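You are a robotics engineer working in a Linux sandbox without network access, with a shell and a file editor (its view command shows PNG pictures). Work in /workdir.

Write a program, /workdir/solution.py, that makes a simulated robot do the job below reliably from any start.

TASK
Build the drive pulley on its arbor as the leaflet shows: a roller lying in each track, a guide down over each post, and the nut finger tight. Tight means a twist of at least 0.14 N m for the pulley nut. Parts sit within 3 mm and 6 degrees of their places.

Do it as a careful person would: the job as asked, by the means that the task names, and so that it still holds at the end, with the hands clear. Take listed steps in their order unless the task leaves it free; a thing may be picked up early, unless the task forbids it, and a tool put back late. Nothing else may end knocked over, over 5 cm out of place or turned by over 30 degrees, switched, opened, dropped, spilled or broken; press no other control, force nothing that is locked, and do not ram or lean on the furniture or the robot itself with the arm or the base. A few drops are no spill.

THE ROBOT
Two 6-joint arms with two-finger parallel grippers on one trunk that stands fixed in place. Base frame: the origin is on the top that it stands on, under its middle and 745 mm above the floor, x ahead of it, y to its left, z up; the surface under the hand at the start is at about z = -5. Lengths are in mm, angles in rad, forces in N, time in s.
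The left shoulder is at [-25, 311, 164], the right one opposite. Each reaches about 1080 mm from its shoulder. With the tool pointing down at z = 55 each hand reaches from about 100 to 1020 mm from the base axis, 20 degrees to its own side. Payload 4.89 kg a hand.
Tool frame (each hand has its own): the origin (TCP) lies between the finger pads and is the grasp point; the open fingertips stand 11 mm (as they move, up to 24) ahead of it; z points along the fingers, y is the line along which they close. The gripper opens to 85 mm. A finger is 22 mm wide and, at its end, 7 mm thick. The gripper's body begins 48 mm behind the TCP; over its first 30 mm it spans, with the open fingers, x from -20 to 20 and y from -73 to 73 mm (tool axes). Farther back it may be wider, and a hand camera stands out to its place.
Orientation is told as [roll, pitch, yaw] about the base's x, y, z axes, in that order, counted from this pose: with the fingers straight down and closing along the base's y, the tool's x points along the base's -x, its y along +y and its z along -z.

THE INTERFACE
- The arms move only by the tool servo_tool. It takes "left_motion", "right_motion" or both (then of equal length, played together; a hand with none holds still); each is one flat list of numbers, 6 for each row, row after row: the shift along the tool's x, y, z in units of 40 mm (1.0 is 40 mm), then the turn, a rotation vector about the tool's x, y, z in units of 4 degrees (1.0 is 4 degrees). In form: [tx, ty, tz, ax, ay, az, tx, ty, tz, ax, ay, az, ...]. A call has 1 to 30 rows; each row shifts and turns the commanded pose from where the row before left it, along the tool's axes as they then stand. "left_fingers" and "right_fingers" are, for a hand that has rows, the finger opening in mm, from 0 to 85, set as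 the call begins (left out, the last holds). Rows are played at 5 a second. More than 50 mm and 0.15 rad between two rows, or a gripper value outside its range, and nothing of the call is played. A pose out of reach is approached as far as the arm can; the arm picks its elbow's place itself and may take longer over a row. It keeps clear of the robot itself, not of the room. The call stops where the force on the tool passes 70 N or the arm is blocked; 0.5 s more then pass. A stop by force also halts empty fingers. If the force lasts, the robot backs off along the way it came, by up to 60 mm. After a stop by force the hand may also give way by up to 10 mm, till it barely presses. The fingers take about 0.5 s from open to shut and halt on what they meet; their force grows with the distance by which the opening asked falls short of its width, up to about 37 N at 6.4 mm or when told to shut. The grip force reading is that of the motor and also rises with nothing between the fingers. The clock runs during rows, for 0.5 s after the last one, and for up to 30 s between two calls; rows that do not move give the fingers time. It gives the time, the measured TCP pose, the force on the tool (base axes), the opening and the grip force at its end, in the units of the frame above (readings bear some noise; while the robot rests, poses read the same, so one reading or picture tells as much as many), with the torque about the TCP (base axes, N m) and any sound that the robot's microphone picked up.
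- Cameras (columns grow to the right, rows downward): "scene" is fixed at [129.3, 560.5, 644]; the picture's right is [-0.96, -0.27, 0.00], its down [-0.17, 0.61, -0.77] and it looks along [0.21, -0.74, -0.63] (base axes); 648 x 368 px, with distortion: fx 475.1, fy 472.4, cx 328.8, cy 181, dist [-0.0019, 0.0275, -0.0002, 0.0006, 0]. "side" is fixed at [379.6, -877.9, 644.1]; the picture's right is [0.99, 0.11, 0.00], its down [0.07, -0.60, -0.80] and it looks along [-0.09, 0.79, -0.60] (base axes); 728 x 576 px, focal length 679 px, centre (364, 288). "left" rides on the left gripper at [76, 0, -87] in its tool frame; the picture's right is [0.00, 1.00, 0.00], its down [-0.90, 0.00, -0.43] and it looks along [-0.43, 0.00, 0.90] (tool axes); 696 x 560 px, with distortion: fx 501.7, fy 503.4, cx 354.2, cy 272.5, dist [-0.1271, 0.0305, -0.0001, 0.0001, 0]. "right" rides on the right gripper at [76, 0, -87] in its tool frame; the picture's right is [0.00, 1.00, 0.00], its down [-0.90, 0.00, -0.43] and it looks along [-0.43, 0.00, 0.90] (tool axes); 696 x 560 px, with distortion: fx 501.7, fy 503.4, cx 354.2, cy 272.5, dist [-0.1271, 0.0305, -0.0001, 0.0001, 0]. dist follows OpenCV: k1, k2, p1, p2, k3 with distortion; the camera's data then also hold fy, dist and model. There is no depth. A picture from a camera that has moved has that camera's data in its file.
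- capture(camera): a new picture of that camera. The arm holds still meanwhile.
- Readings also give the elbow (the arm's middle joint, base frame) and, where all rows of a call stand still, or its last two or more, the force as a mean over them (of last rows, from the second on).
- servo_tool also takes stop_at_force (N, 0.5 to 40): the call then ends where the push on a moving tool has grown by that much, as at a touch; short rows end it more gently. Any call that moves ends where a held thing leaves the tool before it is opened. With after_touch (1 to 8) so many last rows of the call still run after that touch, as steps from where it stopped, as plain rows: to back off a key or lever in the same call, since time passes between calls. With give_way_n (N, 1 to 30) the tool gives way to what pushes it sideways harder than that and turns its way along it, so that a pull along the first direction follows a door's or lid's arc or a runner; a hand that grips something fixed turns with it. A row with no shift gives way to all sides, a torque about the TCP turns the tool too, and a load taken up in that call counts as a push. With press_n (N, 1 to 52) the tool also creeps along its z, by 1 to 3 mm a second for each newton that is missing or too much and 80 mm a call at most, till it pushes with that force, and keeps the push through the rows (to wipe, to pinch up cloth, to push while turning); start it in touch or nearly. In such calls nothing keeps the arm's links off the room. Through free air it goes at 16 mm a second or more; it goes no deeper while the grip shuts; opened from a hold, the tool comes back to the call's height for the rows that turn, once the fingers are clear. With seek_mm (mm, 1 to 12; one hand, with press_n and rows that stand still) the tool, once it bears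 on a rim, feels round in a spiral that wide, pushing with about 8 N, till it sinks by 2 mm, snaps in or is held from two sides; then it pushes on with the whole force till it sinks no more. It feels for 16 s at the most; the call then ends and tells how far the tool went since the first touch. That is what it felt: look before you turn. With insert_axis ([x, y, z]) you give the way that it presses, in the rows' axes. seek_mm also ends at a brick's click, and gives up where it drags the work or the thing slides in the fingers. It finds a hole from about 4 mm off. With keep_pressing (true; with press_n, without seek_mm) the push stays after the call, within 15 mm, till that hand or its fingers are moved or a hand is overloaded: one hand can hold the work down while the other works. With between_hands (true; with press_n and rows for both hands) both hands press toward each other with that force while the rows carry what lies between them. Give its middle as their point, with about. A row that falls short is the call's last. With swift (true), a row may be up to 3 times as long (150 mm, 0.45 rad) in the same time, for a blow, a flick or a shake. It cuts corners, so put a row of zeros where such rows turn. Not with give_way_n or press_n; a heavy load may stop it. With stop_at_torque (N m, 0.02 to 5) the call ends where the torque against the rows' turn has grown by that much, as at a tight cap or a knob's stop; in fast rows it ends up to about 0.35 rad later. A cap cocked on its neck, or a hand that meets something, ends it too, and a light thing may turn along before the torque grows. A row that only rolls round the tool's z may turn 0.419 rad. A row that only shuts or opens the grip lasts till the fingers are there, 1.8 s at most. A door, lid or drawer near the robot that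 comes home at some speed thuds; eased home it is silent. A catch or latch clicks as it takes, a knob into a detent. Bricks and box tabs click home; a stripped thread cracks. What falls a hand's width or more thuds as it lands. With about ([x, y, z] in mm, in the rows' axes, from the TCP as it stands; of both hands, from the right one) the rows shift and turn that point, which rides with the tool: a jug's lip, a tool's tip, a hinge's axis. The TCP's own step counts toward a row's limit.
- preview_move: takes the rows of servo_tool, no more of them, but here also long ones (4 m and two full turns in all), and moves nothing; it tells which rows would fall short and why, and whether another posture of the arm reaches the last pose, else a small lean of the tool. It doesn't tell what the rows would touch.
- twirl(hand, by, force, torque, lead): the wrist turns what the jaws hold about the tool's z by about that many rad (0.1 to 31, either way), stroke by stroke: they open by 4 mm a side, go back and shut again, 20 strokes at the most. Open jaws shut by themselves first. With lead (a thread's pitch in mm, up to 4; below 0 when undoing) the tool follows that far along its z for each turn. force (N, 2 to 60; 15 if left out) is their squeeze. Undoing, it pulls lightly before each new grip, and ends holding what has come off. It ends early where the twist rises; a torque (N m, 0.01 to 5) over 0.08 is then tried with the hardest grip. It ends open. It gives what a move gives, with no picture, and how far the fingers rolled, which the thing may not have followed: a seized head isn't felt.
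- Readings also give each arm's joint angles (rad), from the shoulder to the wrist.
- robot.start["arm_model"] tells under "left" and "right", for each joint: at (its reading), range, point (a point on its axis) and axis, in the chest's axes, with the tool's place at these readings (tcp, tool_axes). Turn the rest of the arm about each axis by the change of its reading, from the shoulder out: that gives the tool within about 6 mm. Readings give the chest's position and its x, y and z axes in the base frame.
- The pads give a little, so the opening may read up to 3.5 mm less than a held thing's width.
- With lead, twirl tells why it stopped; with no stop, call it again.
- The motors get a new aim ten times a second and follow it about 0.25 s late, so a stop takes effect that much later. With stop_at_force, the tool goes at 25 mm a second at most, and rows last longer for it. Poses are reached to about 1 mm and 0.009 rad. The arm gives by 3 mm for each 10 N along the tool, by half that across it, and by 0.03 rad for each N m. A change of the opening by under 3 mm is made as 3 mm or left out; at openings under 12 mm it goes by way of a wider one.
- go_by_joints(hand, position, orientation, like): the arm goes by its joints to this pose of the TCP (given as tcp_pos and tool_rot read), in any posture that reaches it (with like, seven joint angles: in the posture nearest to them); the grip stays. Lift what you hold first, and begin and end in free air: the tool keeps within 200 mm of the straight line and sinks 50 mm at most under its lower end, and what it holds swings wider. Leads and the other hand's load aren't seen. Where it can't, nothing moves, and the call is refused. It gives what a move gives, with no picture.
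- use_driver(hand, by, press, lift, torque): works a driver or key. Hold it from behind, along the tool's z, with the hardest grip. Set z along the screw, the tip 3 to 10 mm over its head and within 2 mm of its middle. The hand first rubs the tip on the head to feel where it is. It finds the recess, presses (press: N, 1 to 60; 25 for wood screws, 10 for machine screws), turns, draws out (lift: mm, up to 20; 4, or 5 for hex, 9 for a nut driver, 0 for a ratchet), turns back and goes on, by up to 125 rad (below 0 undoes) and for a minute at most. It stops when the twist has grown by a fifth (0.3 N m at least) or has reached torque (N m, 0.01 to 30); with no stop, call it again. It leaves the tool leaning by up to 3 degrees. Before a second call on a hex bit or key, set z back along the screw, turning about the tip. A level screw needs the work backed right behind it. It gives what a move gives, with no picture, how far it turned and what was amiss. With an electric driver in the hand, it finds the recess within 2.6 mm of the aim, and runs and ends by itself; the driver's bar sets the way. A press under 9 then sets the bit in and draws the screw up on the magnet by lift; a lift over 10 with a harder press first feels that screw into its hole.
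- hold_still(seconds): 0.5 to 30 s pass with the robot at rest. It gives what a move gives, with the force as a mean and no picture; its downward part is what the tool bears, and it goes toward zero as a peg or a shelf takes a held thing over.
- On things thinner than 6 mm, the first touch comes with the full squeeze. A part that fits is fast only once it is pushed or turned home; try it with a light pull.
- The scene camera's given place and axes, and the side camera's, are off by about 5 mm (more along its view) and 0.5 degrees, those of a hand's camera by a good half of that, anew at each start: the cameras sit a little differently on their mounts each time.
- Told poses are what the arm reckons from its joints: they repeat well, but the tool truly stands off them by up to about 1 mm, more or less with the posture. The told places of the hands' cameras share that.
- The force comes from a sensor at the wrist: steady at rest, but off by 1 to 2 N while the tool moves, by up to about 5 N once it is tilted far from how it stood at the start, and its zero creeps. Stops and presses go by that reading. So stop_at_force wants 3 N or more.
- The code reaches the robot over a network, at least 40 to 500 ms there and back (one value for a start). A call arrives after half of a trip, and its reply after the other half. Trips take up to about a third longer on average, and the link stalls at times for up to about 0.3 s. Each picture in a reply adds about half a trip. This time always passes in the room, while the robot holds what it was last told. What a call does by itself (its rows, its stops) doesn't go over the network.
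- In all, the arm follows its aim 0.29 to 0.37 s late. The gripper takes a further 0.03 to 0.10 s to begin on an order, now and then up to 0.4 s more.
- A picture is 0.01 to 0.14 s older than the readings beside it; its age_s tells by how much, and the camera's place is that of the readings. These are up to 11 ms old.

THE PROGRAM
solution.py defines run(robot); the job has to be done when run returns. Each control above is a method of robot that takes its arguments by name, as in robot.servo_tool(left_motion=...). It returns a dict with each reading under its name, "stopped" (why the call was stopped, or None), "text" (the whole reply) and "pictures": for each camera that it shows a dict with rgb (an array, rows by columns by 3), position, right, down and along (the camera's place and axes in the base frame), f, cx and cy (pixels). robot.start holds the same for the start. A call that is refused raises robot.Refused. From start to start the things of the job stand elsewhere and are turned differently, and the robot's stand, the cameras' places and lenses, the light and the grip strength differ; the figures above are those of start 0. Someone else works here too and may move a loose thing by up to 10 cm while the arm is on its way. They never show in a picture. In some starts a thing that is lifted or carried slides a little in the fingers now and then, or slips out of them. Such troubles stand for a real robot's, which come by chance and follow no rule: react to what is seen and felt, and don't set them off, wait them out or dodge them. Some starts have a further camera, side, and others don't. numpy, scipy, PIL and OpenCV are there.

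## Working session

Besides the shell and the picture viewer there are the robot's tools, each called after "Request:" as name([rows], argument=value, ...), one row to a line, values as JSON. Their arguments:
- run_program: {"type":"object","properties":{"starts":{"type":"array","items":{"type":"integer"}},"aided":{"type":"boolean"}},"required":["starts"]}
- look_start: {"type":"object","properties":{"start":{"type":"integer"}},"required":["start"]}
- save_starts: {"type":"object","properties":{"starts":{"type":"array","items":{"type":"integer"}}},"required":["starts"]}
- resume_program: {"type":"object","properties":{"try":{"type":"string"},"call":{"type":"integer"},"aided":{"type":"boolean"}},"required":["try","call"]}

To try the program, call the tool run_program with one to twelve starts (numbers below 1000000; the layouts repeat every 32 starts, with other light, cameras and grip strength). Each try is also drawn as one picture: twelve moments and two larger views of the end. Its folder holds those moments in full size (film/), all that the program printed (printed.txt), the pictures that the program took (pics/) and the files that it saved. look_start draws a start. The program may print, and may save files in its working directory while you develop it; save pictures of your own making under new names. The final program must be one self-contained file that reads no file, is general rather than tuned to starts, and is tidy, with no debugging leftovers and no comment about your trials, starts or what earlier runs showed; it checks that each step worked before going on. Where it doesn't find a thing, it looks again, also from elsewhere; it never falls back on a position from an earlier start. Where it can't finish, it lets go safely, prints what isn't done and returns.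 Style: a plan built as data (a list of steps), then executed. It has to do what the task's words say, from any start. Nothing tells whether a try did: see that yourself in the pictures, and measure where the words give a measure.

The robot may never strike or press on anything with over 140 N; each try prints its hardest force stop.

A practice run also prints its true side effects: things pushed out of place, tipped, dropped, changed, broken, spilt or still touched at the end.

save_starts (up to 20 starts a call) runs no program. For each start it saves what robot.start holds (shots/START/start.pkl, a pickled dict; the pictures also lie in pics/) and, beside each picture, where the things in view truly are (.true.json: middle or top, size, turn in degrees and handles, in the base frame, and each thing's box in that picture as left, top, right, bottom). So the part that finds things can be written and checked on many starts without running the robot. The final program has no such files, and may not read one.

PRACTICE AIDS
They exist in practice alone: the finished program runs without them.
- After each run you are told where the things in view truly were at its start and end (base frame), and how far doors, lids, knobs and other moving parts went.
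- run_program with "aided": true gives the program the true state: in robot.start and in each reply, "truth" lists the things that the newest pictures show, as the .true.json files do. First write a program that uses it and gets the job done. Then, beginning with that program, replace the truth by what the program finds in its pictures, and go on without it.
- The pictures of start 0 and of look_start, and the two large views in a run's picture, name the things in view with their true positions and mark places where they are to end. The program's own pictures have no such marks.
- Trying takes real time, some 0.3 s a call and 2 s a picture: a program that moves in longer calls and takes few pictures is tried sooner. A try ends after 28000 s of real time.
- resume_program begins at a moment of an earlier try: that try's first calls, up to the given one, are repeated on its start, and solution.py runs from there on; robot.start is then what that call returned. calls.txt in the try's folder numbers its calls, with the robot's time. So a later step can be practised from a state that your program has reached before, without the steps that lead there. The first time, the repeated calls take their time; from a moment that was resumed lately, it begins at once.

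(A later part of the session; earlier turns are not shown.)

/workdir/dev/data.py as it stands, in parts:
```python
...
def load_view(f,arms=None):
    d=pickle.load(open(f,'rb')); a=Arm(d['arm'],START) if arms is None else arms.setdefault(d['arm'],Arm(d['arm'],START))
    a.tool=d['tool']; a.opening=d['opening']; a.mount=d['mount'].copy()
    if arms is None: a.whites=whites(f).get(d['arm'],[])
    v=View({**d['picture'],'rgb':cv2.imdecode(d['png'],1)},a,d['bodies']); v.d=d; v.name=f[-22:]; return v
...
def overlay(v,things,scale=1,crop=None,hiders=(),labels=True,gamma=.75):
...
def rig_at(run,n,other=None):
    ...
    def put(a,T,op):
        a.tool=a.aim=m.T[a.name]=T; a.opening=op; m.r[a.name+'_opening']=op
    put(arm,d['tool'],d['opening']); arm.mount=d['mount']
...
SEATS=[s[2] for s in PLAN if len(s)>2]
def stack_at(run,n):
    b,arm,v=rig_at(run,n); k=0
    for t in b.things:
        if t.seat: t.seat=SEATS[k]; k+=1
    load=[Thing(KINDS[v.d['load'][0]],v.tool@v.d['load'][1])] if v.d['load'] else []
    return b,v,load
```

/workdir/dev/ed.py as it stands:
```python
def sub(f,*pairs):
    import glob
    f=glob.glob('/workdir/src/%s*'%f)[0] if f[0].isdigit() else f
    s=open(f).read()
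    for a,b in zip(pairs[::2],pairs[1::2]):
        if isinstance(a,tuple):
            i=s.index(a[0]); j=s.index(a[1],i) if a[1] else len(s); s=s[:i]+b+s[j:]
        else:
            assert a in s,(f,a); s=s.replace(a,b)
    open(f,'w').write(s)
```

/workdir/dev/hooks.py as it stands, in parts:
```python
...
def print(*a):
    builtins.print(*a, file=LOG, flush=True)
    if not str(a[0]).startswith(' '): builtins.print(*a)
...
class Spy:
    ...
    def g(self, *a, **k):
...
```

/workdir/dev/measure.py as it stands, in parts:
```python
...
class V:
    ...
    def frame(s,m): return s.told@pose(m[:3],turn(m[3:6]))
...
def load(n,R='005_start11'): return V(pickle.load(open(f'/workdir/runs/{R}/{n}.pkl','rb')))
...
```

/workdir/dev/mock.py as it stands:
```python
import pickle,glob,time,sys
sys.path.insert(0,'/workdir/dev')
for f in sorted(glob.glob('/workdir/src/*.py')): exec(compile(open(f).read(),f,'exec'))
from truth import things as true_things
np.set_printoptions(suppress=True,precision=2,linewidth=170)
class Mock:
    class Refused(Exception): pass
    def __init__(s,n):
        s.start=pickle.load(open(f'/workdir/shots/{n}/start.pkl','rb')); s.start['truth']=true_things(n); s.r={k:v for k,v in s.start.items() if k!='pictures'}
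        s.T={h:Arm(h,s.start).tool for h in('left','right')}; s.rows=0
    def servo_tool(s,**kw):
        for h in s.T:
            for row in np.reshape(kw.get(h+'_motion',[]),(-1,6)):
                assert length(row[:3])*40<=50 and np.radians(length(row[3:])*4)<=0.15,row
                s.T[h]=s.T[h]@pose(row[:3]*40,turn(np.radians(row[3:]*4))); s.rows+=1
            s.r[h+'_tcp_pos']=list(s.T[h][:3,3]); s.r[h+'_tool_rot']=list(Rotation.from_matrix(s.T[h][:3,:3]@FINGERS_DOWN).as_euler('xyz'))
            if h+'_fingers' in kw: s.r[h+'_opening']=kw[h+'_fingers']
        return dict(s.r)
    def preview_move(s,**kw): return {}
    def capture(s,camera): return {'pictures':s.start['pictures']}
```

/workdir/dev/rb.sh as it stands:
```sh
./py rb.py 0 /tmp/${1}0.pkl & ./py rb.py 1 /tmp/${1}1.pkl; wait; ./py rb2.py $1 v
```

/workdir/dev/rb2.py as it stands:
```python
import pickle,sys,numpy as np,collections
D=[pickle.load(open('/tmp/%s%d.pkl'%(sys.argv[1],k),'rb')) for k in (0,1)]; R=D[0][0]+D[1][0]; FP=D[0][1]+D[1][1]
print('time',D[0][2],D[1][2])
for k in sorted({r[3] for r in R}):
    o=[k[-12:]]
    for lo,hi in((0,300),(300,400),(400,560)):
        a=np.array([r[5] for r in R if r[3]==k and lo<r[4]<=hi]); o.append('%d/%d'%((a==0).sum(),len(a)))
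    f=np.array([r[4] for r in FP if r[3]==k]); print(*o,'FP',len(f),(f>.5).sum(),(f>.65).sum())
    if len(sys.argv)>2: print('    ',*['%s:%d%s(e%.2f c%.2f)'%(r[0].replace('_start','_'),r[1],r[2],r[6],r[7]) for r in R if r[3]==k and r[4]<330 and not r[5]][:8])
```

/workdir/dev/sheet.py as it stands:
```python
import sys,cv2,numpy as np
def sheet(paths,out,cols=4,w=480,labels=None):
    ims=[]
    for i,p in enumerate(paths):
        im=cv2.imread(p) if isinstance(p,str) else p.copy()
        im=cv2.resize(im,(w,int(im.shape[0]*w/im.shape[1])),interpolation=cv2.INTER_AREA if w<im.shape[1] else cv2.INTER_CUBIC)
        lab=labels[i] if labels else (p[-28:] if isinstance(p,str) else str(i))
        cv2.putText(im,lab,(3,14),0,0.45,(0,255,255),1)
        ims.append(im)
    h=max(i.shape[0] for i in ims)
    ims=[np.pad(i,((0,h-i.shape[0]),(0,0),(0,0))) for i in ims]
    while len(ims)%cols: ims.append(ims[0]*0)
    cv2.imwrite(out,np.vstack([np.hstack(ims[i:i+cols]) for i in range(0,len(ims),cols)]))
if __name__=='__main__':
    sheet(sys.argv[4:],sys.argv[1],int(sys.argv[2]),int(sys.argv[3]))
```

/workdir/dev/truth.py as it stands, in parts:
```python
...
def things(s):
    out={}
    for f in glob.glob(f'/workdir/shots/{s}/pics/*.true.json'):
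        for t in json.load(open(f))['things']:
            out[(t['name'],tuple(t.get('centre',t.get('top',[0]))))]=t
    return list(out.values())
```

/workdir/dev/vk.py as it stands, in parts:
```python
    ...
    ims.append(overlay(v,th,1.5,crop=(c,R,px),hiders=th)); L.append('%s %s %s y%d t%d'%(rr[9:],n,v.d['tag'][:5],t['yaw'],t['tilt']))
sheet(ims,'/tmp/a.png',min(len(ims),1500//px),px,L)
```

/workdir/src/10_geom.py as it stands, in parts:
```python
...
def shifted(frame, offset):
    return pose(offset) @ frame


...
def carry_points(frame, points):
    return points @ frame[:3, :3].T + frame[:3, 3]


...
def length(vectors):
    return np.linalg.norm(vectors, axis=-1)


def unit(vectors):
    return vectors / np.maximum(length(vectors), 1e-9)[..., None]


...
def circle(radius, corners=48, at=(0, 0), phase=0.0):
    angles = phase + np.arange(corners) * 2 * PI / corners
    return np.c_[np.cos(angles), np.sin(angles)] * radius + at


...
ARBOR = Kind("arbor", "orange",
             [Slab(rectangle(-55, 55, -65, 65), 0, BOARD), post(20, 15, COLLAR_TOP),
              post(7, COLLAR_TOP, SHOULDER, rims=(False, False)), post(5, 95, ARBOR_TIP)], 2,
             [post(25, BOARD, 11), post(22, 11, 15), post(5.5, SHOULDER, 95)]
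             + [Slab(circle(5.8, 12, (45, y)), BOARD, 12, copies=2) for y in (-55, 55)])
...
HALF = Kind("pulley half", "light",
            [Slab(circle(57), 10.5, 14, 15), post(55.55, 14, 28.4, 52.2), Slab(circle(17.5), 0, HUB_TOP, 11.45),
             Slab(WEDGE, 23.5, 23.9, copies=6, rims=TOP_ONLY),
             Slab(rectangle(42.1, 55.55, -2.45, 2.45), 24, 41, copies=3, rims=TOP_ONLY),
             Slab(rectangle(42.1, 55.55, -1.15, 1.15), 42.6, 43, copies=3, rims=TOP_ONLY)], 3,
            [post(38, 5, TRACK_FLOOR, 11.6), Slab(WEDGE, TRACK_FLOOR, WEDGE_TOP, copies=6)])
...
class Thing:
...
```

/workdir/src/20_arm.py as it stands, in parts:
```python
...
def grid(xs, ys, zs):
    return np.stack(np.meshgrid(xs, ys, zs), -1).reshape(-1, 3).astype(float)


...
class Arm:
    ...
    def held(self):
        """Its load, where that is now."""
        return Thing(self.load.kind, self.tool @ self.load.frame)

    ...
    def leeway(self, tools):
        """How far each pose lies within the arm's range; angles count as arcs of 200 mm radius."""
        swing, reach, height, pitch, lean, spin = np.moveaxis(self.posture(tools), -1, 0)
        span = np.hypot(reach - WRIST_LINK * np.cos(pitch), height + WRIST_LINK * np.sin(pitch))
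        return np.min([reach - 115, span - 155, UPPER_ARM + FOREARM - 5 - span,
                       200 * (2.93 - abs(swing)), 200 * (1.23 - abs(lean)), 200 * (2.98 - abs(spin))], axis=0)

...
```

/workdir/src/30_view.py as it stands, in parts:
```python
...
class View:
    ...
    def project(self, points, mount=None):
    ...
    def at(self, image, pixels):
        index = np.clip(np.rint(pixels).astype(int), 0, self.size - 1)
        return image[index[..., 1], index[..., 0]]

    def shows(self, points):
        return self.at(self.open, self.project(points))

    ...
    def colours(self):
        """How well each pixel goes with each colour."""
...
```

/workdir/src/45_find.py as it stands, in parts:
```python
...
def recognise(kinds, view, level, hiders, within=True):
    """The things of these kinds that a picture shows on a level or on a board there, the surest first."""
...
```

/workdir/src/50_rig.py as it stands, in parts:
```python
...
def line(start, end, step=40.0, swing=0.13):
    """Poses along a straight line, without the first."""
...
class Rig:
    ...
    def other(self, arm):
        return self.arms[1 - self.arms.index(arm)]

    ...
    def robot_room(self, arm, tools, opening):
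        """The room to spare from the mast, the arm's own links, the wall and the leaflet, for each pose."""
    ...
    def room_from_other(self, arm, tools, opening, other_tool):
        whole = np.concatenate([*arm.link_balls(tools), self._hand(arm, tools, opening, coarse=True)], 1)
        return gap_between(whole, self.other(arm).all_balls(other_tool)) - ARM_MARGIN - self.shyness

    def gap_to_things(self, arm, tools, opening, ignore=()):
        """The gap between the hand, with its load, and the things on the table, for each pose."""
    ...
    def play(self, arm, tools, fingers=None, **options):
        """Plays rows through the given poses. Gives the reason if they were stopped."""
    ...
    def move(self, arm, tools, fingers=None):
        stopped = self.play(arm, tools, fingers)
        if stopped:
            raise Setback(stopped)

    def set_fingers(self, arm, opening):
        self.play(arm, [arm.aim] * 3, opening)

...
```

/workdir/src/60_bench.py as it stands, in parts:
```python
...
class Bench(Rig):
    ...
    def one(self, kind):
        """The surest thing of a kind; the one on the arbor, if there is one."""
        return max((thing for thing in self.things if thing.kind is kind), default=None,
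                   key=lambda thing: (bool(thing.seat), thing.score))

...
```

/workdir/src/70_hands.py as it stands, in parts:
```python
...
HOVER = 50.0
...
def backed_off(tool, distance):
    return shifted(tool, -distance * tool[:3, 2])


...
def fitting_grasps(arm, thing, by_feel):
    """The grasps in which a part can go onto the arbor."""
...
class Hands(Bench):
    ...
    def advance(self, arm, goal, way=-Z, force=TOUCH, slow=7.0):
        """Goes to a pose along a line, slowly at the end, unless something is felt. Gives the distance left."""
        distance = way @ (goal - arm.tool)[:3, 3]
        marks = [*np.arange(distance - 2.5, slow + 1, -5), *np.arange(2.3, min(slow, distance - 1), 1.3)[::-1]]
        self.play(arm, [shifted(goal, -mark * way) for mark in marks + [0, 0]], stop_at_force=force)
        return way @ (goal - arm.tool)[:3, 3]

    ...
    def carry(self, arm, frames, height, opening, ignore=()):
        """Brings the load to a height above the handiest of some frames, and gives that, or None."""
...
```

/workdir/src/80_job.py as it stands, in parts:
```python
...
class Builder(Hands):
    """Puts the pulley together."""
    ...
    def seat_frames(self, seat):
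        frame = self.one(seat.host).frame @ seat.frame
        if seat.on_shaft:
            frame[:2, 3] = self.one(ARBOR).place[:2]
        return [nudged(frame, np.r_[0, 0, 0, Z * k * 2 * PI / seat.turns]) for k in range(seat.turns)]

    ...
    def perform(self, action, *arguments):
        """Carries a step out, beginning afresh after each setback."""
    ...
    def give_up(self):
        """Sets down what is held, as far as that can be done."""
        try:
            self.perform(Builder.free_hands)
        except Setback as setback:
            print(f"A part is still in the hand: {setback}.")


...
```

Request:
run_program(starts=[51,63,64,66,67,68,69,70,71,72,73,74], aided=true)

```text
start 51: the program ran to its end; ended at 972 s after 434 calls; force stops 0; side effects: none; picture: runs/036_start51/film.png
truly, at the start (base frame, mm): black spacer ring middle [453.0, -216.0, 16.0], turned -106.0 degrees; steel bush middle [309.0, -220.0, 21.0], turned 5.0 degrees; pulley half middle [249.0, 182.0, 18.0], turned -83.0 degrees; ramp plate middle [457.0, -27.0, 2.0], turned -35.0 degrees; pulley washer middle [439.0, -264.0, 15.0], turned -106.0 degrees; roller weight middle [450.0, -454.0, 6.0], turned -48.0 degrees; roller weight middle [74.0, -231.0, 6.0], turned -171.0 degrees; roller weight middle [385.0, -462.0, 6.0], turned 150.0 degrees; roller weight middle [198.0, -358.0, 14.0], turned -103.0 degrees; roller weight middle [158.0, -66.0, 6.0], turned 5.0 degrees; roller weight middle [232.0, -86.0, 6.0], turned 69.0 degrees; nylon guide middle [140.0, 45.0, 5.0], turned -142.0 degrees; nylon guide middle [362.0, 24.0, 5.0], turned -41.0 degrees; nylon guide middle [233.0, -414.0, 5.0], turned 125.0 degrees; pulley nut middle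 [111.0, -8.0, 2.0], turned -77.0 degrees; leaflet middle [634.0, -182.0, 129.0], turned -101.0 degrees
truly, at the end (base frame, mm): black spacer ring middle [340.0, -105.0, 28.0], turned 156.0 degrees; steel bush middle [339.0, -106.0, 46.0], turned 12.0 degrees; pulley half middle [339.0, -105.0, 51.0], turned -115.0 degrees; ramp plate middle [339.0, -105.0, 70.0], turned -114.0 degrees; pulley washer middle [339.0, -105.0, 77.0], turned -2.0 degrees; roller weight middle [327.0, -131.0, 52.0], turned 155.0 degrees; roller weight middle [356.0, -128.0, 52.0], turned -145.0 degrees; roller weight middle [311.0, -108.0, 52.0], turned -85.0 degrees; roller weight middle [367.0, -103.0, 52.0], turned 96.0 degrees; roller weight middle [351.0, -80.0, 52.0], turned -25.0 degrees; roller weight middle [323.0, -82.0, 52.0], turned 37.0 degrees; nylon guide middle [373.0, -81.0, 67.0], turned 36.0 degrees; nylon guide middle [343.0, -146.0, 67.0], turned -85.0 degrees; nylon guide middle [301.0, -88.0, 67.0], turned 155.0 degrees; pulley nut middle [339.0, -105.0, 85.0], turned -101.0 degrees; roller board middle [246.0, -283.0, 2.0], turned -99.0 degrees
The pulley is built.
wall 1282 cpu 141 views 88 calls 434

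start 63: the program ran to its end; ended at 1061 s after 461 calls; force stops 0; side effects: none; picture: runs/036_start63/film.png
truly, at the start (base frame, mm): black spacer ring middle [373.0, -309.0, 12.0], turned -91.0 degrees; steel bush middle [422.0, -233.0, 10.0], turned 176.0 degrees; pulley half middle [244.0, -33.0, 14.0], turned -118.0 degrees; ramp plate middle [457.0, 137.0, -1.0], turned -168.0 degrees; pulley washer middle [372.0, -359.0, 12.0], turned -91.0 degrees; roller weight middle [243.0, -499.0, 2.0], turned -87.0 degrees; roller weight middle [487.0, -62.0, 2.0], turned 138.0 degrees; roller weight middle [137.0, -289.0, 2.0], turned -26.0 degrees; roller weight middle [482.0, -139.0, 2.0], turned -6.0 degrees; roller weight middle [199.0, -378.0, 10.0], turned -132.0 degrees; roller weight middle [305.0, -218.0, 10.0], turned -119.0 degrees; nylon guide middle [191.0, -155.0, 1.0], turned -108.0 degrees; nylon guide middle [364.0, 5.0, 1.0], turned 153.0 degrees; nylon guide middle [343.0, -512.0, 1.0], turned 84.0 degrees; pulley nut middle [260.0, 130.0, -1.0], turned -51.0 degrees; leaflet middle [627.0, -206.0, 125.0], turned -90.0 degrees
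truly, at the end (base frame, mm): black spacer ring middle [320.0, -174.0, 24.0], turned 58.0 degrees; steel bush middle [320.0, -173.0, 43.0], turned -167.0 degrees; pulley half middle [321.0, -173.0, 47.0], turned -133.0 degrees; ramp plate middle [320.0, -173.0, 66.0], turned -132.0 degrees; pulley washer middle [320.0, -173.0, 74.0], turned -48.0 degrees; roller weight middle [347.0, -179.0, 49.0], turned -103.0 degrees; roller weight middle [313.0, -146.0, 48.0], turned -163.0 degrees; roller weight middle [301.0, -193.0, 49.0], turned -43.0 degrees; roller weight middle [328.0, -199.0, 48.0], turned -163.0 degrees; roller weight middle [339.0, -152.0, 48.0], turned -43.0 degrees; roller weight middle [293.0, -167.0, 49.0], turned 77.0 degrees; nylon guide middle [360.0, -161.0, 63.0], turned 18.0 degrees; nylon guide middle [312.0, -214.0, 63.0], turned -103.0 degrees; nylon guide middle [290.0, -145.0, 63.0], turned 137.0 degrees; pulley nut middle [320.0, -173.0, 81.0], turned -93.0 degrees; roller board middle [227.0, -355.0, -2.0], turned -94.0 degrees
The pulley is built.
wall 1411 cpu 174 views 94 calls 461

start 64: the program ran to its end; ended at 1402 s after 635 calls; force stops 0; side effects: none; picture: runs/036_start64/film.png
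truly, at the start (base frame, mm): black spacer ring middle [381.0, -259.0, 19.0], turned -104.0 degrees; steel bush middle [321.0, -115.0, 25.0], turned 70.0 degrees; pulley half middle [183.0, 100.0, 21.0], turned -95.0 degrees; ramp plate middle [337.0, 93.0, 6.0], turned -11.0 degrees; pulley washer middle [369.0, -308.0, 19.0], turned -104.0 degrees; roller weight middle [228.0, 0.0, 9.0], turned 62.0 degrees; roller weight middle [232.0, -102.0, 17.0], turned -179.0 degrees; roller weight middle [93.0, -259.0, 9.0], turned 122.0 degrees; roller weight middle [193.0, -95.0, 9.0], turned -61.0 degrees; roller weight middle [414.0, -107.0, 9.0], turned -114.0 degrees; roller weight middle [220.0, -317.0, 17.0], turned -74.0 degrees; nylon guide middle [105.0, -157.0, 8.0], turned -171.0 degrees; nylon guide middle [90.0, 33.0, 8.0], turned 95.0 degrees; pulley nut middle [126.0, -76.0, 6.0], turned -170.0 degrees; leaflet middle [582.0, -225.0, 132.0], turned -109.0 degrees; ring board middle [367.0, -318.0, 9.0], turned -104.0 degrees
truly, at the end (base frame, mm): black spacer ring middle [280.0, -121.0, 31.0], turned 70.0 degrees; steel bush middle [281.0, -120.0, 50.0], turned 79.0 degrees; pulley half middle [281.0, -120.0, 54.0], turned -127.0 degrees; ramp plate middle [281.0, -120.0, 73.0], turned -6.0 degrees; pulley washer middle [280.0, -120.0, 81.0], turned 92.0 degrees; roller weight middle [292.0, -146.0, 56.0], turned 22.0 degrees; roller weight middle [309.0, -123.0, 56.0], turned -97.0 degrees; roller weight middle [298.0, -97.0, 55.0], turned 143.0 degrees; roller weight middle [253.0, -117.0, 56.0], turned -97.0 degrees; nylon guide middle [276.0, -161.0, 70.0], turned -96.0 degrees; nylon guide middle [247.0, -95.0, 70.0], turned 144.0 degrees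; nylon guide middle [319.0, -103.0, 70.0], turned 24.0 degrees; pulley nut middle [280.0, -121.0, 88.0], turned 157.0 degrees; roller board middle [200.0, -291.0, 5.0], turned -100.0 degrees; ring board middle [367.0, -318.0, 9.0], turned -104.0 degrees; leaflet middle [582.0, -225.0, 132.0], turned -109.0 degrees
! #195 v42 place: stopped in row 8 (right hand): the held thing left the tool; the commanded pose is now the
! #268 v59 take: the fingers missed the roller weight
The pulley is built.
wall 1684 cpu 236 views 138 calls 635

start 66: the program ran to its end; ended at 1066 s after 440 calls; force stops 0; side effects: none; picture: runs/036_start66/film.png
truly, at the start (base frame, mm): black spacer ring middle [449.0, -178.0, 17.0], turned -82.0 degrees; steel bush middle [405.0, -288.0, 15.0], turned -146.0 degrees; pulley half middle [185.0, 49.0, 19.0], turned -1.0 degrees; ramp plate middle [422.0, 116.0, 4.0], turned -83.0 degrees; pulley washer middle [456.0, -228.0, 17.0], turned -82.0 degrees; roller weight middle [274.0, -64.0, 7.0], turned -70.0 degrees; roller weight middle [539.0, -103.0, 7.0], turned 21.0 degrees; roller weight middle [225.0, -64.0, 7.0], turned 4.0 degrees; roller weight middle [163.0, -65.0, 7.0], turned 126.0 degrees; roller weight middle [463.0, -84.0, 7.0], turned 71.0 degrees; roller weight middle [164.0, -225.0, 7.0], turned -90.0 degrees; nylon guide middle [522.0, 92.0, 6.0], turned 74.0 degrees; nylon guide middle [330.0, 43.0, 6.0], turned -158.0 degrees; nylon guide middle [418.0, -445.0, 6.0], turned -166.0 degrees; pulley nut middle [296.0, 201.0, 4.0], turned 136.0 degrees; leaflet middle [691.0, 22.0, 130.0], turned -78.0 degrees
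truly, at the end (base frame, mm): black spacer ring middle [368.0, -57.0, 29.0], turned 65.0 degrees; steel bush middle [368.0, -57.0, 48.0], turned -109.0 degrees; pulley half middle [368.0, -56.0, 52.0], turned -9.0 degrees; ramp plate middle [368.0, -57.0, 71.0], turned -129.0 degrees; pulley washer middle [368.0, -57.0, 79.0], turned 73.0 degrees; roller weight middle [386.0, -35.0, 54.0], turned 139.0 degrees; roller weight middle [378.0, -82.0, 54.0], turned 19.0 degrees; roller weight middle [341.0, -52.0, 54.0], turned 80.0 degrees; roller weight middle [351.0, -78.0, 54.0], turned 141.0 degrees; roller weight middle [359.0, -30.0, 53.0], turned -160.0 degrees; roller weight middle [395.0, -61.0, 53.0], turned -97.0 degrees; nylon guide middle [362.0, -98.0, 68.0], turned -99.0 degrees; nylon guide middle [336.0, -30.0, 68.0], turned 141.0 degrees; nylon guide middle [407.0, -41.0, 68.0], turned 21.0 degrees; pulley nut middle [368.0, -57.0, 86.0], turned 94.0 degrees; roller board middle [327.0, -254.0, 3.0], turned -83.0 degrees
The pulley is built.
wall 1456 cpu 140 views 91 calls 440

start 67: the program ran to its end; ended at 332 s after 157 calls; force stops 0; side effects: va pulley is still touched; picture: runs/036_start67/film.png
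truly, at the start (base frame, mm): black spacer ring middle [410.0, -218.0, 13.0], turned -52.0 degrees; steel bush middle [344.0, -87.0, 10.0], turned -35.0 degrees; pulley half middle [84.0, -93.0, 15.0], turned -45.0 degrees; ramp plate middle [252.0, 130.0, -1.0], turned -118.0 degrees; pulley washer middle [440.0, -257.0, 12.0], turned -52.0 degrees; roller weight middle [193.0, -358.0, 3.0], turned 122.0 degrees; roller weight middle [215.0, -13.0, 3.0], turned 24.0 degrees; roller weight middle [270.0, -177.0, 11.0], turned -146.0 degrees; roller weight middle [100.0, -233.0, 3.0], turned -107.0 degrees; roller weight middle [281.0, -1.0, 3.0], turned 25.0 degrees; roller weight middle [445.0, -113.0, 3.0], turned -134.0 degrees; nylon guide middle [165.0, -205.0, 2.0], turned -88.0 degrees; nylon guide middle [379.0, -112.0, 2.0], turned 21.0 degrees; nylon guide middle [413.0, -427.0, 2.0], turned 67.0 degrees; pulley nut middle [170.0, 65.0, -1.0], turned 60.0 degrees; ring board middle [446.0, -265.0, 2.0], turned -52.0 degrees
truly, at the end (base frame, mm): black spacer ring middle [256.0, -149.0, 25.0], turned -88.0 degrees; steel bush middle [256.0, -149.0, 43.0], turned -43.0 degrees; pulley half middle [85.0, -93.0, 45.0], turned -45.0 degrees; ramp plate middle [252.0, 130.0, -1.0], turned -118.0 degrees; pulley washer middle [440.0, -257.0, 12.0], turned -52.0 degrees; roller weight middle [193.0, -358.0, 3.0], turned 122.0 degrees; roller weight middle [215.0, -13.0, 3.0], turned 24.0 degrees; roller weight middle [372.0, -480.0, 3.0], turned 68.0 degrees; roller weight middle [100.0, -233.0, 3.0], turned -107.0 degrees; roller weight middle [281.0, -1.0, 3.0], turned 25.0 degrees; roller weight middle [445.0, -113.0, 3.0], turned -134.0 degrees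; nylon guide middle [165.0, -205.0, 2.0], turned -88.0 degrees; nylon guide middle [379.0, -112.0, 2.0], turned 21.0 degrees; nylon guide middle [413.0, -427.0, 2.0], turned 67.0 degrees; pulley nut middle [170.0, 65.0, -1.0], turned 60.0 degrees; roller board middle [326.0, -337.0, -1.0], turned -51.0 degrees
! #157 v35 place: there is no way to bring the pulley half to its seat
! #157 v35 set_down: there is no free spot for the pulley half
! #157 v35 set_down: there is no free spot for the pulley half
! #157 v35 set_down: there is no free spot for the pulley half
! #157 v35 set_down: there is no free spot for the pulley half
! #157 v35 set_down: there is no free spot for the pulley half
! #157 v35 set_down: there is no free spot for the pulley half
! #157 v35 set_down: there is no free spot for the pulley half
Could not press the pulley half onto the bush: there is no free spot for the pulley half.
! #157 v35 set_down: there is no free spot for the pulley half
! #157 v35 set_down: there is no free spot for the pulley half
! #157 v35 set_down: there is no free spot for the pulley half
! #157 v35 set_down: there is no free spot for the pulley half
! #157 v35 set_down: there is no free spot for the pulley half
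! #157 v35 set_down: there is no free spot for the pulley half
! #157 v35 set_down: there is no free spot for the pulley half
! #157 v35 set_down: there is no free spot for the pulley half
A part is still in the hand: there is no free spot for the pulley half.
Not done: press the pulley half onto the bush; lay a roller in track 1; lay a roller in track 2; lay a roller in track 3; lay a roller in track 4; lay a roller in track 5; lay a roller in track 6; put the ramp plate on; push a guide down over post 1; push a guide down over post 2; push a guide down over post 3; put the washer on; screw the nut on finger tight; clear the hands away and check the pulley.
wall 618 cpu 97 views 35 calls 157

start 68: the program ran to its end; ended at 1108 s after 527 calls; force stops 0; side effects: none; picture: runs/036_start68/film.png
truly, at the start (base frame, mm): black spacer ring middle [467.0, -152.0, 16.0], turned -76.0 degrees; steel bush middle [504.0, 20.0, 14.0], turned 120.0 degrees; pulley half middle [145.0, 226.0, 18.0], turned -21.0 degrees; ramp plate middle [330.0, 164.0, 3.0], turned -121.0 degrees; pulley washer middle [479.0, -201.0, 16.0], turned -76.0 degrees; roller weight middle [497.0, -427.0, 6.0], turned 28.0 degrees; roller weight middle [343.0, -101.0, 14.0], turned 69.0 degrees; roller weight middle [568.0, -282.0, 6.0], turned -64.0 degrees; roller weight middle [499.0, -39.0, 6.0], turned -164.0 degrees; roller weight middle [248.0, -65.0, 6.0], turned 75.0 degrees; roller weight middle [395.0, -396.0, 6.0], turned 38.0 degrees; nylon guide middle [253.0, 38.0, 5.0], turned 81.0 degrees; nylon guide middle [389.0, 61.0, 5.0], turned 165.0 degrees; nylon guide middle [245.0, -352.0, 5.0], turned 29.0 degrees; pulley nut middle [445.0, 117.0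, 2.0], turned -89.0 degrees; ring board middle [481.0, -211.0, 5.0], turned -76.0 degrees
truly, at the end (base frame, mm): black spacer ring middle [386.0, -53.0, 28.0], turned -87.0 degrees; steel bush middle [386.0, -53.0, 47.0], turned 118.0 degrees; pulley half middle [386.0, -53.0, 51.0], turned -63.0 degrees; ramp plate middle [386.0, -53.0, 70.0], turned -63.0 degrees; pulley washer middle [385.0, -52.0, 77.0], turned 20.0 degrees; roller weight middle [357.0, -51.0, 52.0], turned -93.0 degrees; roller weight middle [414.0, -54.0, 52.0], turned 88.0 degrees; roller weight middle [373.0, -27.0, 52.0], turned -153.0 degrees; roller weight middle [399.0, -78.0, 52.0], turned 27.0 degrees; roller weight middle [401.0, -29.0, 52.0], turned 147.0 degrees; nylon guide middle [421.0, -76.0, 67.0], turned -33.0 degrees; nylon guide middle [388.0, -11.0, 67.0], turned 87.0 degrees; nylon guide middle [348.0, -72.0, 67.0], turned -153.0 degrees; pulley nut middle [386.0, -52.0, 85.0], turned -139.0 degrees; ring board middle [481.0, -211.0, 5.0], turned -76.0 degrees; roller board middle [346.0, -284.0, 2.0], turned -86.0 degrees
! #82 v22 take: the roller weight slipped out of the fingers
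The pulley is built.
wall 1503 cpu 214 views 120 calls 527

start 69: the program ran to its end; ended at 1199 s after 568 calls; force stops 0; side effects: none; picture: runs/036_start69/film.png
truly, at the start (base frame, mm): black spacer ring middle [406.0, -114.0, 10.0], turned -75.0 degrees; steel bush middle [479.0, -40.0, 8.0], turned 144.0 degrees; pulley half middle [113.0, 84.0, 12.0], turned 14.0 degrees; ramp plate middle [326.0, 205.0, -3.0], turned 173.0 degrees; pulley washer middle [419.0, -163.0, 10.0], turned -75.0 degrees; roller weight middle [136.0, -60.0, 0.0], turned -147.0 degrees; roller weight middle [370.0, -296.0, 0.0], turned 21.0 degrees; roller weight middle [542.0, -120.0, 0.0], turned 140.0 degrees; roller weight middle [228.0, 43.0, 0.0], turned 50.0 degrees; roller weight middle [379.0, 18.0, 8.0], turned 48.0 degrees; roller weight middle [225.0, -72.0, 0.0], turned -35.0 degrees; nylon guide middle [234.0, -10.0, -1.0], turned 110.0 degrees; nylon guide middle [490.0, 67.0, -1.0], turned -71.0 degrees; nylon guide middle [326.0, 110.0, -1.0], turned 100.0 degrees; pulley nut middle [430.0, 19.0, -3.0], turned -162.0 degrees; leaflet middle [653.0, 36.0, 123.0], turned -82.0 degrees
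truly, at the end (base frame, mm): black spacer ring middle [337.0, 9.0, 22.0], turned 86.0 degrees; steel bush middle [337.0, 9.0, 41.0], turned 155.0 degrees; pulley half middle [337.0, 9.0, 45.0], turned 12.0 degrees; ramp plate middle [337.0, 9.0, 64.0], turned 133.0 degrees; pulley washer middle [336.0, 8.0, 72.0], turned 102.0 degrees; roller weight middle [345.0, 35.0, 46.0], turned -18.0 degrees; roller weight middle [365.0, 15.0, 47.0], turned 102.0 degrees; roller weight middle [310.0, 3.0, 47.0], turned -77.0 degrees; roller weight middle [356.0, -11.0, 47.0], turned 42.0 degrees; roller weight middle [318.0, 30.0, 47.0], turned 42.0 degrees; roller weight middle [329.0, -18.0, 46.0], turned 162.0 degrees; nylon guide middle [367.0, 37.0, 61.0], turned 42.0 degrees; nylon guide middle [297.0, 22.0, 61.0], turned 163.0 degrees; nylon guide middle [346.0, -32.0, 61.0], turned -77.0 degrees; pulley nut middle [337.0, 9.0, 79.0], turned 116.0 degrees; roller board middle [312.0, -191.0, -4.0], turned -78.0 degrees
! #109 v25 set_down: stopped in row 7 (right hand): the held thing left the tool; the commanded pose is now the
The pulley is built.
wall 1619 cpu 264 views 127 calls 568

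start 70: the program ran to its end; ended at 1129 s after 417 calls; force stops 0; side effects: none; picture: runs/036_start70/film.png
truly, at the start (base frame, mm): black spacer ring middle [433.0, -190.0, 13.0], turned -78.0 degrees; steel bush middle [495.0, 54.0, 11.0], turned -17.0 degrees; pulley half middle [189.0, 6.0, 15.0], turned 101.0 degrees; ramp plate middle [273.0, 256.0, 0.0], turned 38.0 degrees; pulley washer middle [443.0, -239.0, 13.0], turned -78.0 degrees; roller weight middle [265.0, 90.0, 4.0], turned -100.0 degrees; roller weight middle [414.0, 15.0, 4.0], turned 39.0 degrees; roller weight middle [552.0, -227.0, 4.0], turned 172.0 degrees; roller weight middle [270.0, -327.0, 12.0], turned 79.0 degrees; roller weight middle [103.0, -175.0, 4.0], turned 4.0 degrees; roller weight middle [463.0, 6.0, 4.0], turned -61.0 degrees; nylon guide middle [164.0, -246.0, 2.0], turned 21.0 degrees; nylon guide middle [372.0, 131.0, 2.0], turned 10.0 degrees; nylon guide middle [471.0, -86.0, 2.0], turned -163.0 degrees; pulley nut middle [317.0, 46.0, 0.0], turned 88.0 degrees; ring board middle [446.0, -248.0, 3.0], turned -78.0 degrees
truly, at the end (base frame, mm): black spacer ring middle [334.0, -62.0, 25.0], turned 153.0 degrees; steel bush middle [334.0, -62.0, 44.0], turned -38.0 degrees; pulley half middle [335.0, -62.0, 48.0], turned 72.0 degrees; ramp plate middle [334.0, -62.0, 67.0], turned -48.0 degrees; pulley washer middle [334.0, -61.0, 75.0], turned 6.0 degrees; roller weight middle [308.0, -67.0, 50.0], turned -78.0 degrees; roller weight middle [316.0, -40.0, 50.0], turned -138.0 degrees; roller weight middle [353.0, -83.0, 50.0], turned -138.0 degrees; roller weight middle [326.0, -88.0, 50.0], turned -16.0 degrees; roller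 weight middle [343.0, -36.0, 49.0], turned 162.0 degrees; roller weight middle [362.0, -56.0, 50.0], turned -80.0 degrees; nylon guide middle [304.0, -90.0, 64.0], turned -138.0 degrees; nylon guide middle [374.0, -75.0, 64.0], turned -18.0 degrees; nylon guide middle [326.0, -21.0, 64.0], turned 102.0 degrees; pulley nut middle [334.0, -62.0, 82.0], turned 84.0 degrees; roller board middle [308.0, -278.0, -1.0], turned -84.0 degrees
The pulley is built.
wall 1397 cpu 148 views 85 calls 417

start 71: the program ran to its end; ended at 1057 s after 452 calls; force stops 0; side effects: none; picture: runs/036_start71/film.png
truly, at the start (base frame, mm): black spacer ring middle [475.0, -221.0, 17.0], turned -82.0 degrees; steel bush middle [209.0, -131.0, 15.0], turned -44.0 degrees; pulley half middle [188.0, 11.0, 19.0], turned 142.0 degrees; ramp plate middle [549.0, 224.0, 4.0], turned 53.0 degrees; pulley washer middle [482.0, -271.0, 17.0], turned -82.0 degrees; roller weight middle [324.0, -137.0, 7.0], turned 101.0 degrees; roller weight middle [506.0, -118.0, 7.0], turned 9.0 degrees; roller weight middle [555.0, -300.0, 7.0], turned 48.0 degrees; roller weight middle [557.0, -228.0, 7.0], turned 85.0 degrees; roller weight middle [525.0, -29.0, 7.0], turned 125.0 degrees; roller weight middle [445.0, -78.0, 15.0], turned 164.0 degrees; nylon guide middle [232.0, -210.0, 6.0], turned 8.0 degrees; nylon guide middle [575.0, -193.0, 6.0], turned 100.0 degrees; nylon guide middle [316.0, -57.0, 6.0], turned -117.0 degrees; pulley nut middle [434.0, 71.0, 3.0], turned -107.0 degrees; ring board middle [484.0, -281.0, 6.0], turned -82.0 degrees
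truly, at the end (base frame, mm): black spacer ring middle [409.0, -76.0, 29.0], turned 73.0 degrees; steel bush middle [410.0, -76.0, 48.0], turned -8.0 degrees; pulley half middle [410.0, -76.0, 52.0], turned 111.0 degrees; ramp plate middle [410.0, -76.0, 71.0], turned 111.0 degrees; pulley washer middle [409.0, -77.0, 79.0], turned 73.0 degrees; roller weight middle [392.0, -98.0, 53.0], turned 141.0 degrees; roller weight middle [437.0, -81.0, 53.0], turned 81.0 degrees; roller weight middle [420.0, -103.0, 53.0], turned 21.0 degrees; roller weight middle [400.0, -50.0, 53.0], turned -159.0 degrees; roller weight middle [382.0, -72.0, 53.0], turned -99.0 degrees; roller weight middle [428.0, -54.0, 53.0], turned 141.0 degrees; nylon guide middle [404.0, -117.0, 68.0], turned -99.0 degrees; nylon guide middle [377.0, -51.0, 68.0], turned 141.0 degrees; nylon guide middle [448.0, -62.0, 68.0], turned 21.0 degrees; pulley nut middle [409.0, -76.0, 86.0], turned -129.0 degrees; roller board middle [364.0, -272.0, 3.0], turned -84.0 degrees
The pulley is built.
wall 1381 cpu 149 views 94 calls 452

start 72: the program ran to its end; ended at 1148 s after 498 calls; force stops 0; side effects: none; picture: runs/036_start72/film.png
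truly, at the start (base frame, mm): black spacer ring middle [416.0, -131.0, 10.0], turned -53.0 degrees; steel bush middle [94.0, -245.0, 8.0], turned 110.0 degrees; pulley half middle [216.0, 68.0, 12.0], turned 166.0 degrees; ramp plate middle [236.0, 284.0, -3.0], turned -161.0 degrees; pulley washer middle [447.0, -171.0, 10.0], turned -53.0 degrees; roller weight middle [293.0, -171.0, 10.0], turned 145.0 degrees; roller weight middle [288.0, -95.0, 9.0], turned -53.0 degrees; roller weight middle [182.0, -288.0, 1.0], turned 30.0 degrees; roller weight middle [424.0, -363.0, 1.0], turned 54.0 degrees; roller weight middle [377.0, -399.0, 1.0], turned 65.0 degrees; roller weight middle [273.0, -388.0, 1.0], turned 160.0 degrees; nylon guide middle [229.0, -278.0, -1.0], turned -48.0 degrees; nylon guide middle [73.0, 70.0, -1.0], turned -124.0 degrees; pulley nut middle [164.0, 231.0, -3.0], turned 127.0 degrees; leaflet middle [526.0, 30.0, 123.0], turned -54.0 degrees; ring board middle [453.0, -179.0, 0.0], turned -53.0 degrees
truly, at the end (base frame, mm): black spacer ring middle [244.0, -63.0, 22.0], turned -75.0 degrees; steel bush middle [245.0, -63.0, 41.0], turned 95.0 degrees; pulley half middle [245.0, -63.0, 45.0], turned 141.0 degrees; ramp plate middle [245.0, -63.0, 64.0], turned 141.0 degrees; pulley washer middle [244.0, -63.0, 72.0], turned -4.0 degrees; roller weight middle [271.0, -52.0, 47.0], turned -69.0 degrees; roller weight middle [267.0, -80.0, 47.0], turned -129.0 degrees; roller weight middle [250.0, -35.0, 47.0], turned -9.0 degrees; roller weight middle [241.0, -90.0, 47.0], turned 171.0 degrees; roller weight middle [219.0, -73.0, 47.0], turned -68.0 degrees; roller weight middle [223.0, -45.0, 47.0], turned -129.0 degrees;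 nylon guide middle [203.0, -56.0, 61.0], turned 171.0 degrees; nylon guide middle [271.0, -30.0, 61.0], turned 51.0 degrees; nylon guide middle [260.0, -101.0, 61.0], turned -69.0 degrees; pulley nut middle [245.0, -63.0, 79.0], turned 64.0 degrees; roller board middle [303.0, -234.0, -4.0], turned -55.0 degrees
The pulley is built.
wall 1463 cpu 177 views 100 calls 498

start 73: the program ran to its end; ended at 993 s after 475 calls; force stops 0; side effects: none; picture: runs/036_start73/film.png
truly, at the start (base frame, mm): black spacer ring middle [406.0, -165.0, 10.0], turned -76.0 degrees; steel bush middle [214.0, -67.0, 8.0], turned -168.0 degrees; pulley half middle [183.0, 200.0, 12.0], turned -67.0 degrees; ramp plate middle [362.0, 215.0, -3.0], turned -56.0 degrees; pulley washer middle [418.0, -213.0, 10.0], turned -76.0 degrees; roller weight middle [546.0, -292.0, 1.0], turned 93.0 degrees; roller weight middle [399.0, 60.0, 1.0], turned 24.0 degrees; roller weight middle [152.0, -64.0, 1.0], turned 22.0 degrees; roller weight middle [433.0, -27.0, 1.0], turned -160.0 degrees; roller weight middle [116.0, -126.0, 1.0], turned 130.0 degrees; roller weight middle [255.0, -18.0, 9.0], turned 141.0 degrees; nylon guide middle [69.0, -34.0, -1.0], turned 124.0 degrees; nylon guide middle [444.0, 18.0, -1.0], turned -59.0 degrees; nylon guide middle [179.0, -286.0, -1.0], turned 76.0 degrees; pulley nut middle [320.0, 91.0, -3.0], turned -116.0 degrees; leaflet middle [610.0, 8.0, 123.0], turned -89.0 degrees
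truly, at the end (base frame, mm): black spacer ring middle [292.0, -43.0, 22.0], turned -157.0 degrees; steel bush middle [292.0, -42.0, 41.0], turned -160.0 degrees; pulley half middle [293.0, -43.0, 45.0], turned -126.0 degrees; ramp plate middle [292.0, -42.0, 64.0], turned -125.0 degrees; pulley washer middle [292.0, -43.0, 72.0], turned 4.0 degrees; roller weight middle [281.0, -17.0, 47.0], turned -155.0 degrees; roller weight middle [309.0, -20.0, 46.0], turned 144.0 degrees; roller weight middle [276.0, -65.0, 46.0], turned -35.0 degrees; roller weight middle [320.0, -46.0, 47.0], turned -95.0 degrees; roller weight middle [304.0, -68.0, 47.0], turned -156.0 degrees; roller weight middle [265.0, -40.0, 47.0], turned -96.0 degrees; nylon guide middle [330.0, -26.0, 61.0], turned 25.0 degrees; nylon guide middle [288.0, -84.0, 61.0], turned -95.0 degrees; nylon guide middle [258.0, -18.0, 61.0], turned 144.0 degrees; pulley nut middle [292.0, -43.0, 79.0], turned -160.0 degrees; roller board middle [258.0, -241.0, -4.0], turned -81.0 degrees
! #14 v4 find_arbor: the arbor was not found
! #28 v8 find_arbor: the arbor was not found
The pulley is built.
wall 1345 cpu 163 views 101 calls 475

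start 74: the program ran to its end; ended at 1048 s after 492 calls; force stops 0; side effects: none; picture: runs/036_start74/film.png
truly, at the start (base frame, mm): black spacer ring middle [436.0, -272.0, 16.0], turned -93.0 degrees; steel bush middle [288.0, -457.0, 14.0], turned 9.0 degrees; pulley half middle [233.0, -7.0, 18.0], turned 137.0 degrees; ramp plate middle [491.0, 63.0, 3.0], turned 99.0 degrees; pulley washer middle [433.0, -322.0, 16.0], turned -93.0 degrees; roller weight middle [311.0, -150.0, 6.0], turned -64.0 degrees; roller weight middle [433.0, -133.0, 14.0], turned -85.0 degrees; roller weight middle [521.0, -245.0, 6.0], turned -9.0 degrees; roller weight middle [285.0, -142.0, 7.0], turned -122.0 degrees; roller weight middle [504.0, -97.0, 6.0], turned 157.0 degrees; roller weight middle [181.0, -117.0, 6.0], turned -64.0 degrees; nylon guide middle [286.0, 146.0, 5.0], turned -32.0 degrees; nylon guide middle [483.0, -174.0, 5.0], turned 132.0 degrees; nylon guide middle [550.0, -293.0, 5.0], turned 17.0 degrees; pulley nut middle [505.0, 198.0, 3.0], turned 71.0 degrees; leaflet middle [697.0, -230.0, 129.0], turned -97.0 degrees
truly, at the end (base frame, mm): black spacer ring middle [387.0, -135.0, 28.0], turned -37.0 degrees; steel bush middle [387.0, -135.0, 47.0], turned 84.0 degrees; pulley half middle [387.0, -134.0, 51.0], turned 118.0 degrees; ramp plate middle [387.0, -134.0, 70.0], turned 119.0 degrees; pulley washer middle [387.0, -134.0, 78.0], turned 73.0 degrees; roller weight middle [359.0, -134.0, 53.0], turned 88.0 degrees; roller weight middle [402.0, -110.0, 53.0], turned 148.0 degrees; roller weight middle [373.0, -158.0, 53.0], turned 148.0 degrees; roller weight middle [374.0, -109.0, 52.0], turned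 -152.0 degrees; roller weight middle [401.0, -159.0, 52.0], turned -151.0 degrees; roller weight middle [415.0, -135.0, 53.0], turned -92.0 degrees; nylon guide middle [386.0, -176.0, 67.0], turned -91.0 degrees; nylon guide middle [352.0, -113.0, 67.0], turned 148.0 degrees; nylon guide middle [424.0, -114.0, 67.0], turned 29.0 degrees; pulley nut middle [387.0, -134.0, 85.0], turned 84.0 degrees; roller board middle [313.0, -321.0, 2.0], turned -93.0 degrees
! #333 v70 take: the ramp plate slipped out of the fingers
The pulley is built.
wall 1416 cpu 184 views 102 calls 492
```

```bash
cd /workdir/dev; cat > p.py <<'E'
from ed import sub
sub('50','''    # ---- motion
''','''    def edge_out(self, arm):
        """Leaves a cramped spot in short straight steps."""
        ways = unit(grid((0, -1, 1), (0, -1, 1), (0, 1)))
        for _ in range(8):
            tools = np.array([shifted(arm.tool, 12 * way) for way in ways])
            rooms = np.minimum(self.robot_room(arm, tools, arm.opening),
                               self.room_from_other(arm, tools, arm.opening, self.other(arm).tool))
            gaps = self.gap_to_things(arm, tools, arm.opening)
            gains = np.minimum(rooms, 60) - min(rooms[0], 60) + 4 * np.minimum(gaps - min(gaps[0], 8), 0)
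            if gains.max() < 2:
                return
            self.move(arm, [tools[gains.argmax()]])

    # ---- motion
''')
sub('70','''                return frames[k]
        return None
''','''                return frames[k]
        self.edge_out(arm)
        return None
''')
sub('80','''        if self.carry(arm, frames, drop, opening, self.stack) is None:
''','''        if all(self.carry(arm, frames, drop, opening, self.stack) is None for _ in range(2)):
''',
('    def give_up','def on_half'),'''    def give_up(self):
        """Sets down what is held: on a free spot, or else straight below the hand."""
        try:
            self.perform(Builder.free_hands)
        except Setback:
            for arm in self.arms:
                if arm.holds:
                    self.advance(arm, shifted(arm.tool, (self.table - arm.held.foot) * Z))
                    self.set_fingers(arm, arm.opening + 12)
                    self.play(arm, line(arm.tool, backed_off(arm.tool, HOVER), 14))


''')
E
python p.py; cat > t.py <<'E'
from data import *
b,v,ld=stack_at('034_start67'.replace('34','36'),35); arm=b.active
h=b.one(HALF); fr=b.seat_frames(SEATS[2]); g=min(fitting_grasps(arm,h,False),key=lambda g:np.linalg.norm((h.frame@g.frame-arm.tool)[:3,:3])); T=shifted(h.frame@g.frame,30*Z)
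arm.tool=arm.aim=b.robot.T[arm.name]=T; arm.opening=b.robot.r[arm.name+'_opening']=35; arm.load=Thing(HALF,g.hold); arm.grasp=g; b.things.remove(h)
for k in range(2):
    print(arm.name,arm.tool[:3,3],b.robot_room(arm,arm.tool[None],35),arm.leeway(arm.tool),b.gap_to_things(arm,arm.tool[None],35))
    print(b.carry(arm,fr,80,45,b.stack) is not None)
arms={}; ims=[]
for n in range(1,11):
    v=load_view('/workdir/runs/036_start73/v%03d.pkl'%n,arms); r=recognise([ARBOR],v,-5,[])
    print(n,v.arm.name,v.white,[(t.place,round(t.score,2),v.at(v.colours["mat"],v.project(carry_points(t.frame, np.c_[circle(95), np.zeros(48)]))).mean()) for t in r])
    if n in(1,9): ims+=[overlay(v,r),np.uint8(255*np.dstack([v.colours['mat'],v.colours['yellow'],v.colours['orange']]))]
sheet(ims,'/tmp/a.png',4,375,['']*4)
E
./py t.py
```

```text
right [ 89.98 -94.47  65.38] [18.6] 94.91520316449123 [29.99]
False
right [ 127.44 -119.92   65.38] [61.07] 97.75130695861841 [29.99]
True
1 right [1.09 0.99 0.91] []
2 right [1.09 0.99 0.91] [(array([291.67, -45.91,  -6.12]), 0.5, np.float32(0.93521804))]
3 right [1.09 0.99 0.91] []
4 right [1.09 1.   0.91] []
5 right [1.09 0.99 0.9 ] []
6 right [1.09 1.   0.91] [(array([290.15, -47.68,  -4.99]), 0.35, np.float32(0.7678919))]
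7 right [1.09 1.   0.9 ] []
8 right [1.1 1.  0.9] [(array([294.36, -45.71,  -6.17]), 0.34, np.float32(0.9583333))]
9 right [1.1 1.  0.9] [(array([292.56, -44.07,  -5.74]), 0.37, np.float32(0.9583333))]
10 right [1.1 1.  0.9] [(array([290.88, -45.75,  -5.56]), 0.53, np.float32(0.7647236))]
```

View /tmp/a.png

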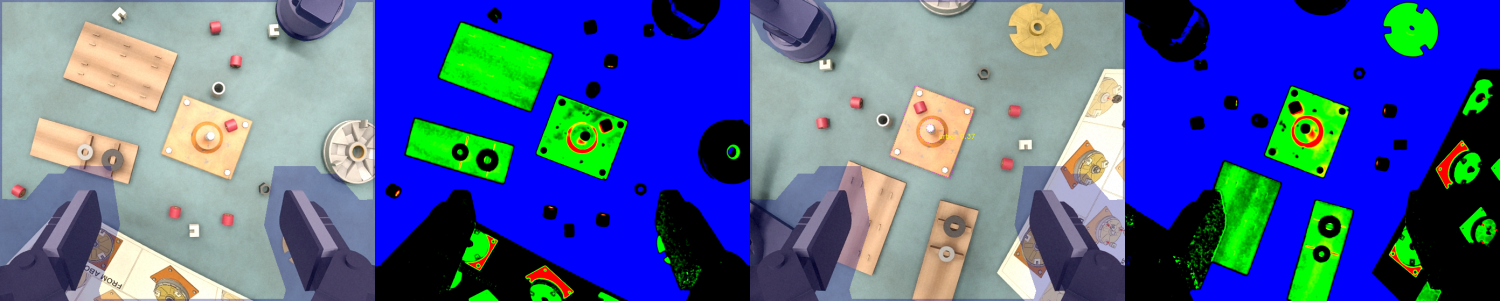

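```bash
cd /workdir/dev; cat > ab.py <<'E'
from data import *
import multiprocessing as mp
cv2.setNumThreads(1)
runs={}
for d in sorted(glob.glob('/workdir/runs/0[23]*')):
    if os.path.exists(d+'/v025.pkl') and pickle.load(open(d+'/v001.pkl','rb'))['tag']=='find_arbor' and not d.endswith('t47'): runs[d.split('start')[1]]=d
def one(d):
    A=[F for k,F,f in pickle.load(open(d+'/v025.pkl','rb'))['things'] if k=='arbor'][0]; out=[]; k=0
    for n in range(1,26):
        tag=pickle.load(open(d+'/v%03d.pkl'%n,'rb'))['tag']; k+=tag=='survey'
        if tag in('find_arbor','find_surroundings') or (tag=='survey' and k<4):
            v=load_view(d+'/v%03d.pkl'%n); vis=v.shows(carry_points(A,ARBOR.hull[:4])).mean(); r=[]
            c=v.colours; o=c['orange']
            for col in (o,np.minimum(o+c['yellow'],1)):
                c['orange']=col
                f=[t for t in recognise([ARBOR],v,-5,[]) if v.at(c["mat"],v.project(carry_points(t.frame, np.c_[circle(95), np.zeros(48)]))).mean()>0.35]
                ok=lambda t:length((t.place-A[:3,3])[:2])<15 and abs(t.frame[:3,0]@A[:3,0])>.98
                r+=[max([t.score for t in f if ok(t)],default=0),max([t.score for t in f if not ok(t)],default=0)]
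            out.append((d[14:],n,vis,*r))
    return out
with mp.Pool(2) as p: R=sum(p.map(one,runs.values(),1),[])
A=np.array([r[2:] for r in R]); V=A[:,0]==1
print(len(runs),len(A),V.sum())
for k in(1,3): print('true',np.percentile(A[V,k],[2,5,10,25,50]),(A[V,k]>.5).mean(),'false',np.sort(A[:,k+1])[-8:])
print([(r[0],r[1],round(r[3],2),round(r[5],2)) for r in R if r[2]==1 and r[5]<.5])
E
timeout 570 ./py ab.py
```

```text
(no output)
```

```bash
cd /workdir/dev; pkill -f ab.py; ./py ab.py > /tmp/ab.txt; sh rb.sh Q > /tmp/rbq.txt 2>&1; cat /tmp/ab.txt; head -c 2500 /tmp/rbq.txt
```

```text
Still running in the background as job /tmp/bash_jobs.1000/70b69754d4d1 (pid 12067).
```

```bash
cat /tmp/ab.txt; ps aux | grep -c "rb.py\|ab.py"; uptime
```

```text
71 558 193
true [0.38 0.72 0.77 0.83 0.9 ] 0.9740932642487047 false [0.   0.   0.   0.   0.   0.   0.34 0.36]
true [0.73 0.77 0.79 0.84 0.9 ] 1.0 false [0.49 0.49 0.49 0.49 0.5  0.5  0.5  0.51]
[]
5
 10:52:55 up 10:46,  0 users,  load average: 3.45, 3.56, 3.61
```

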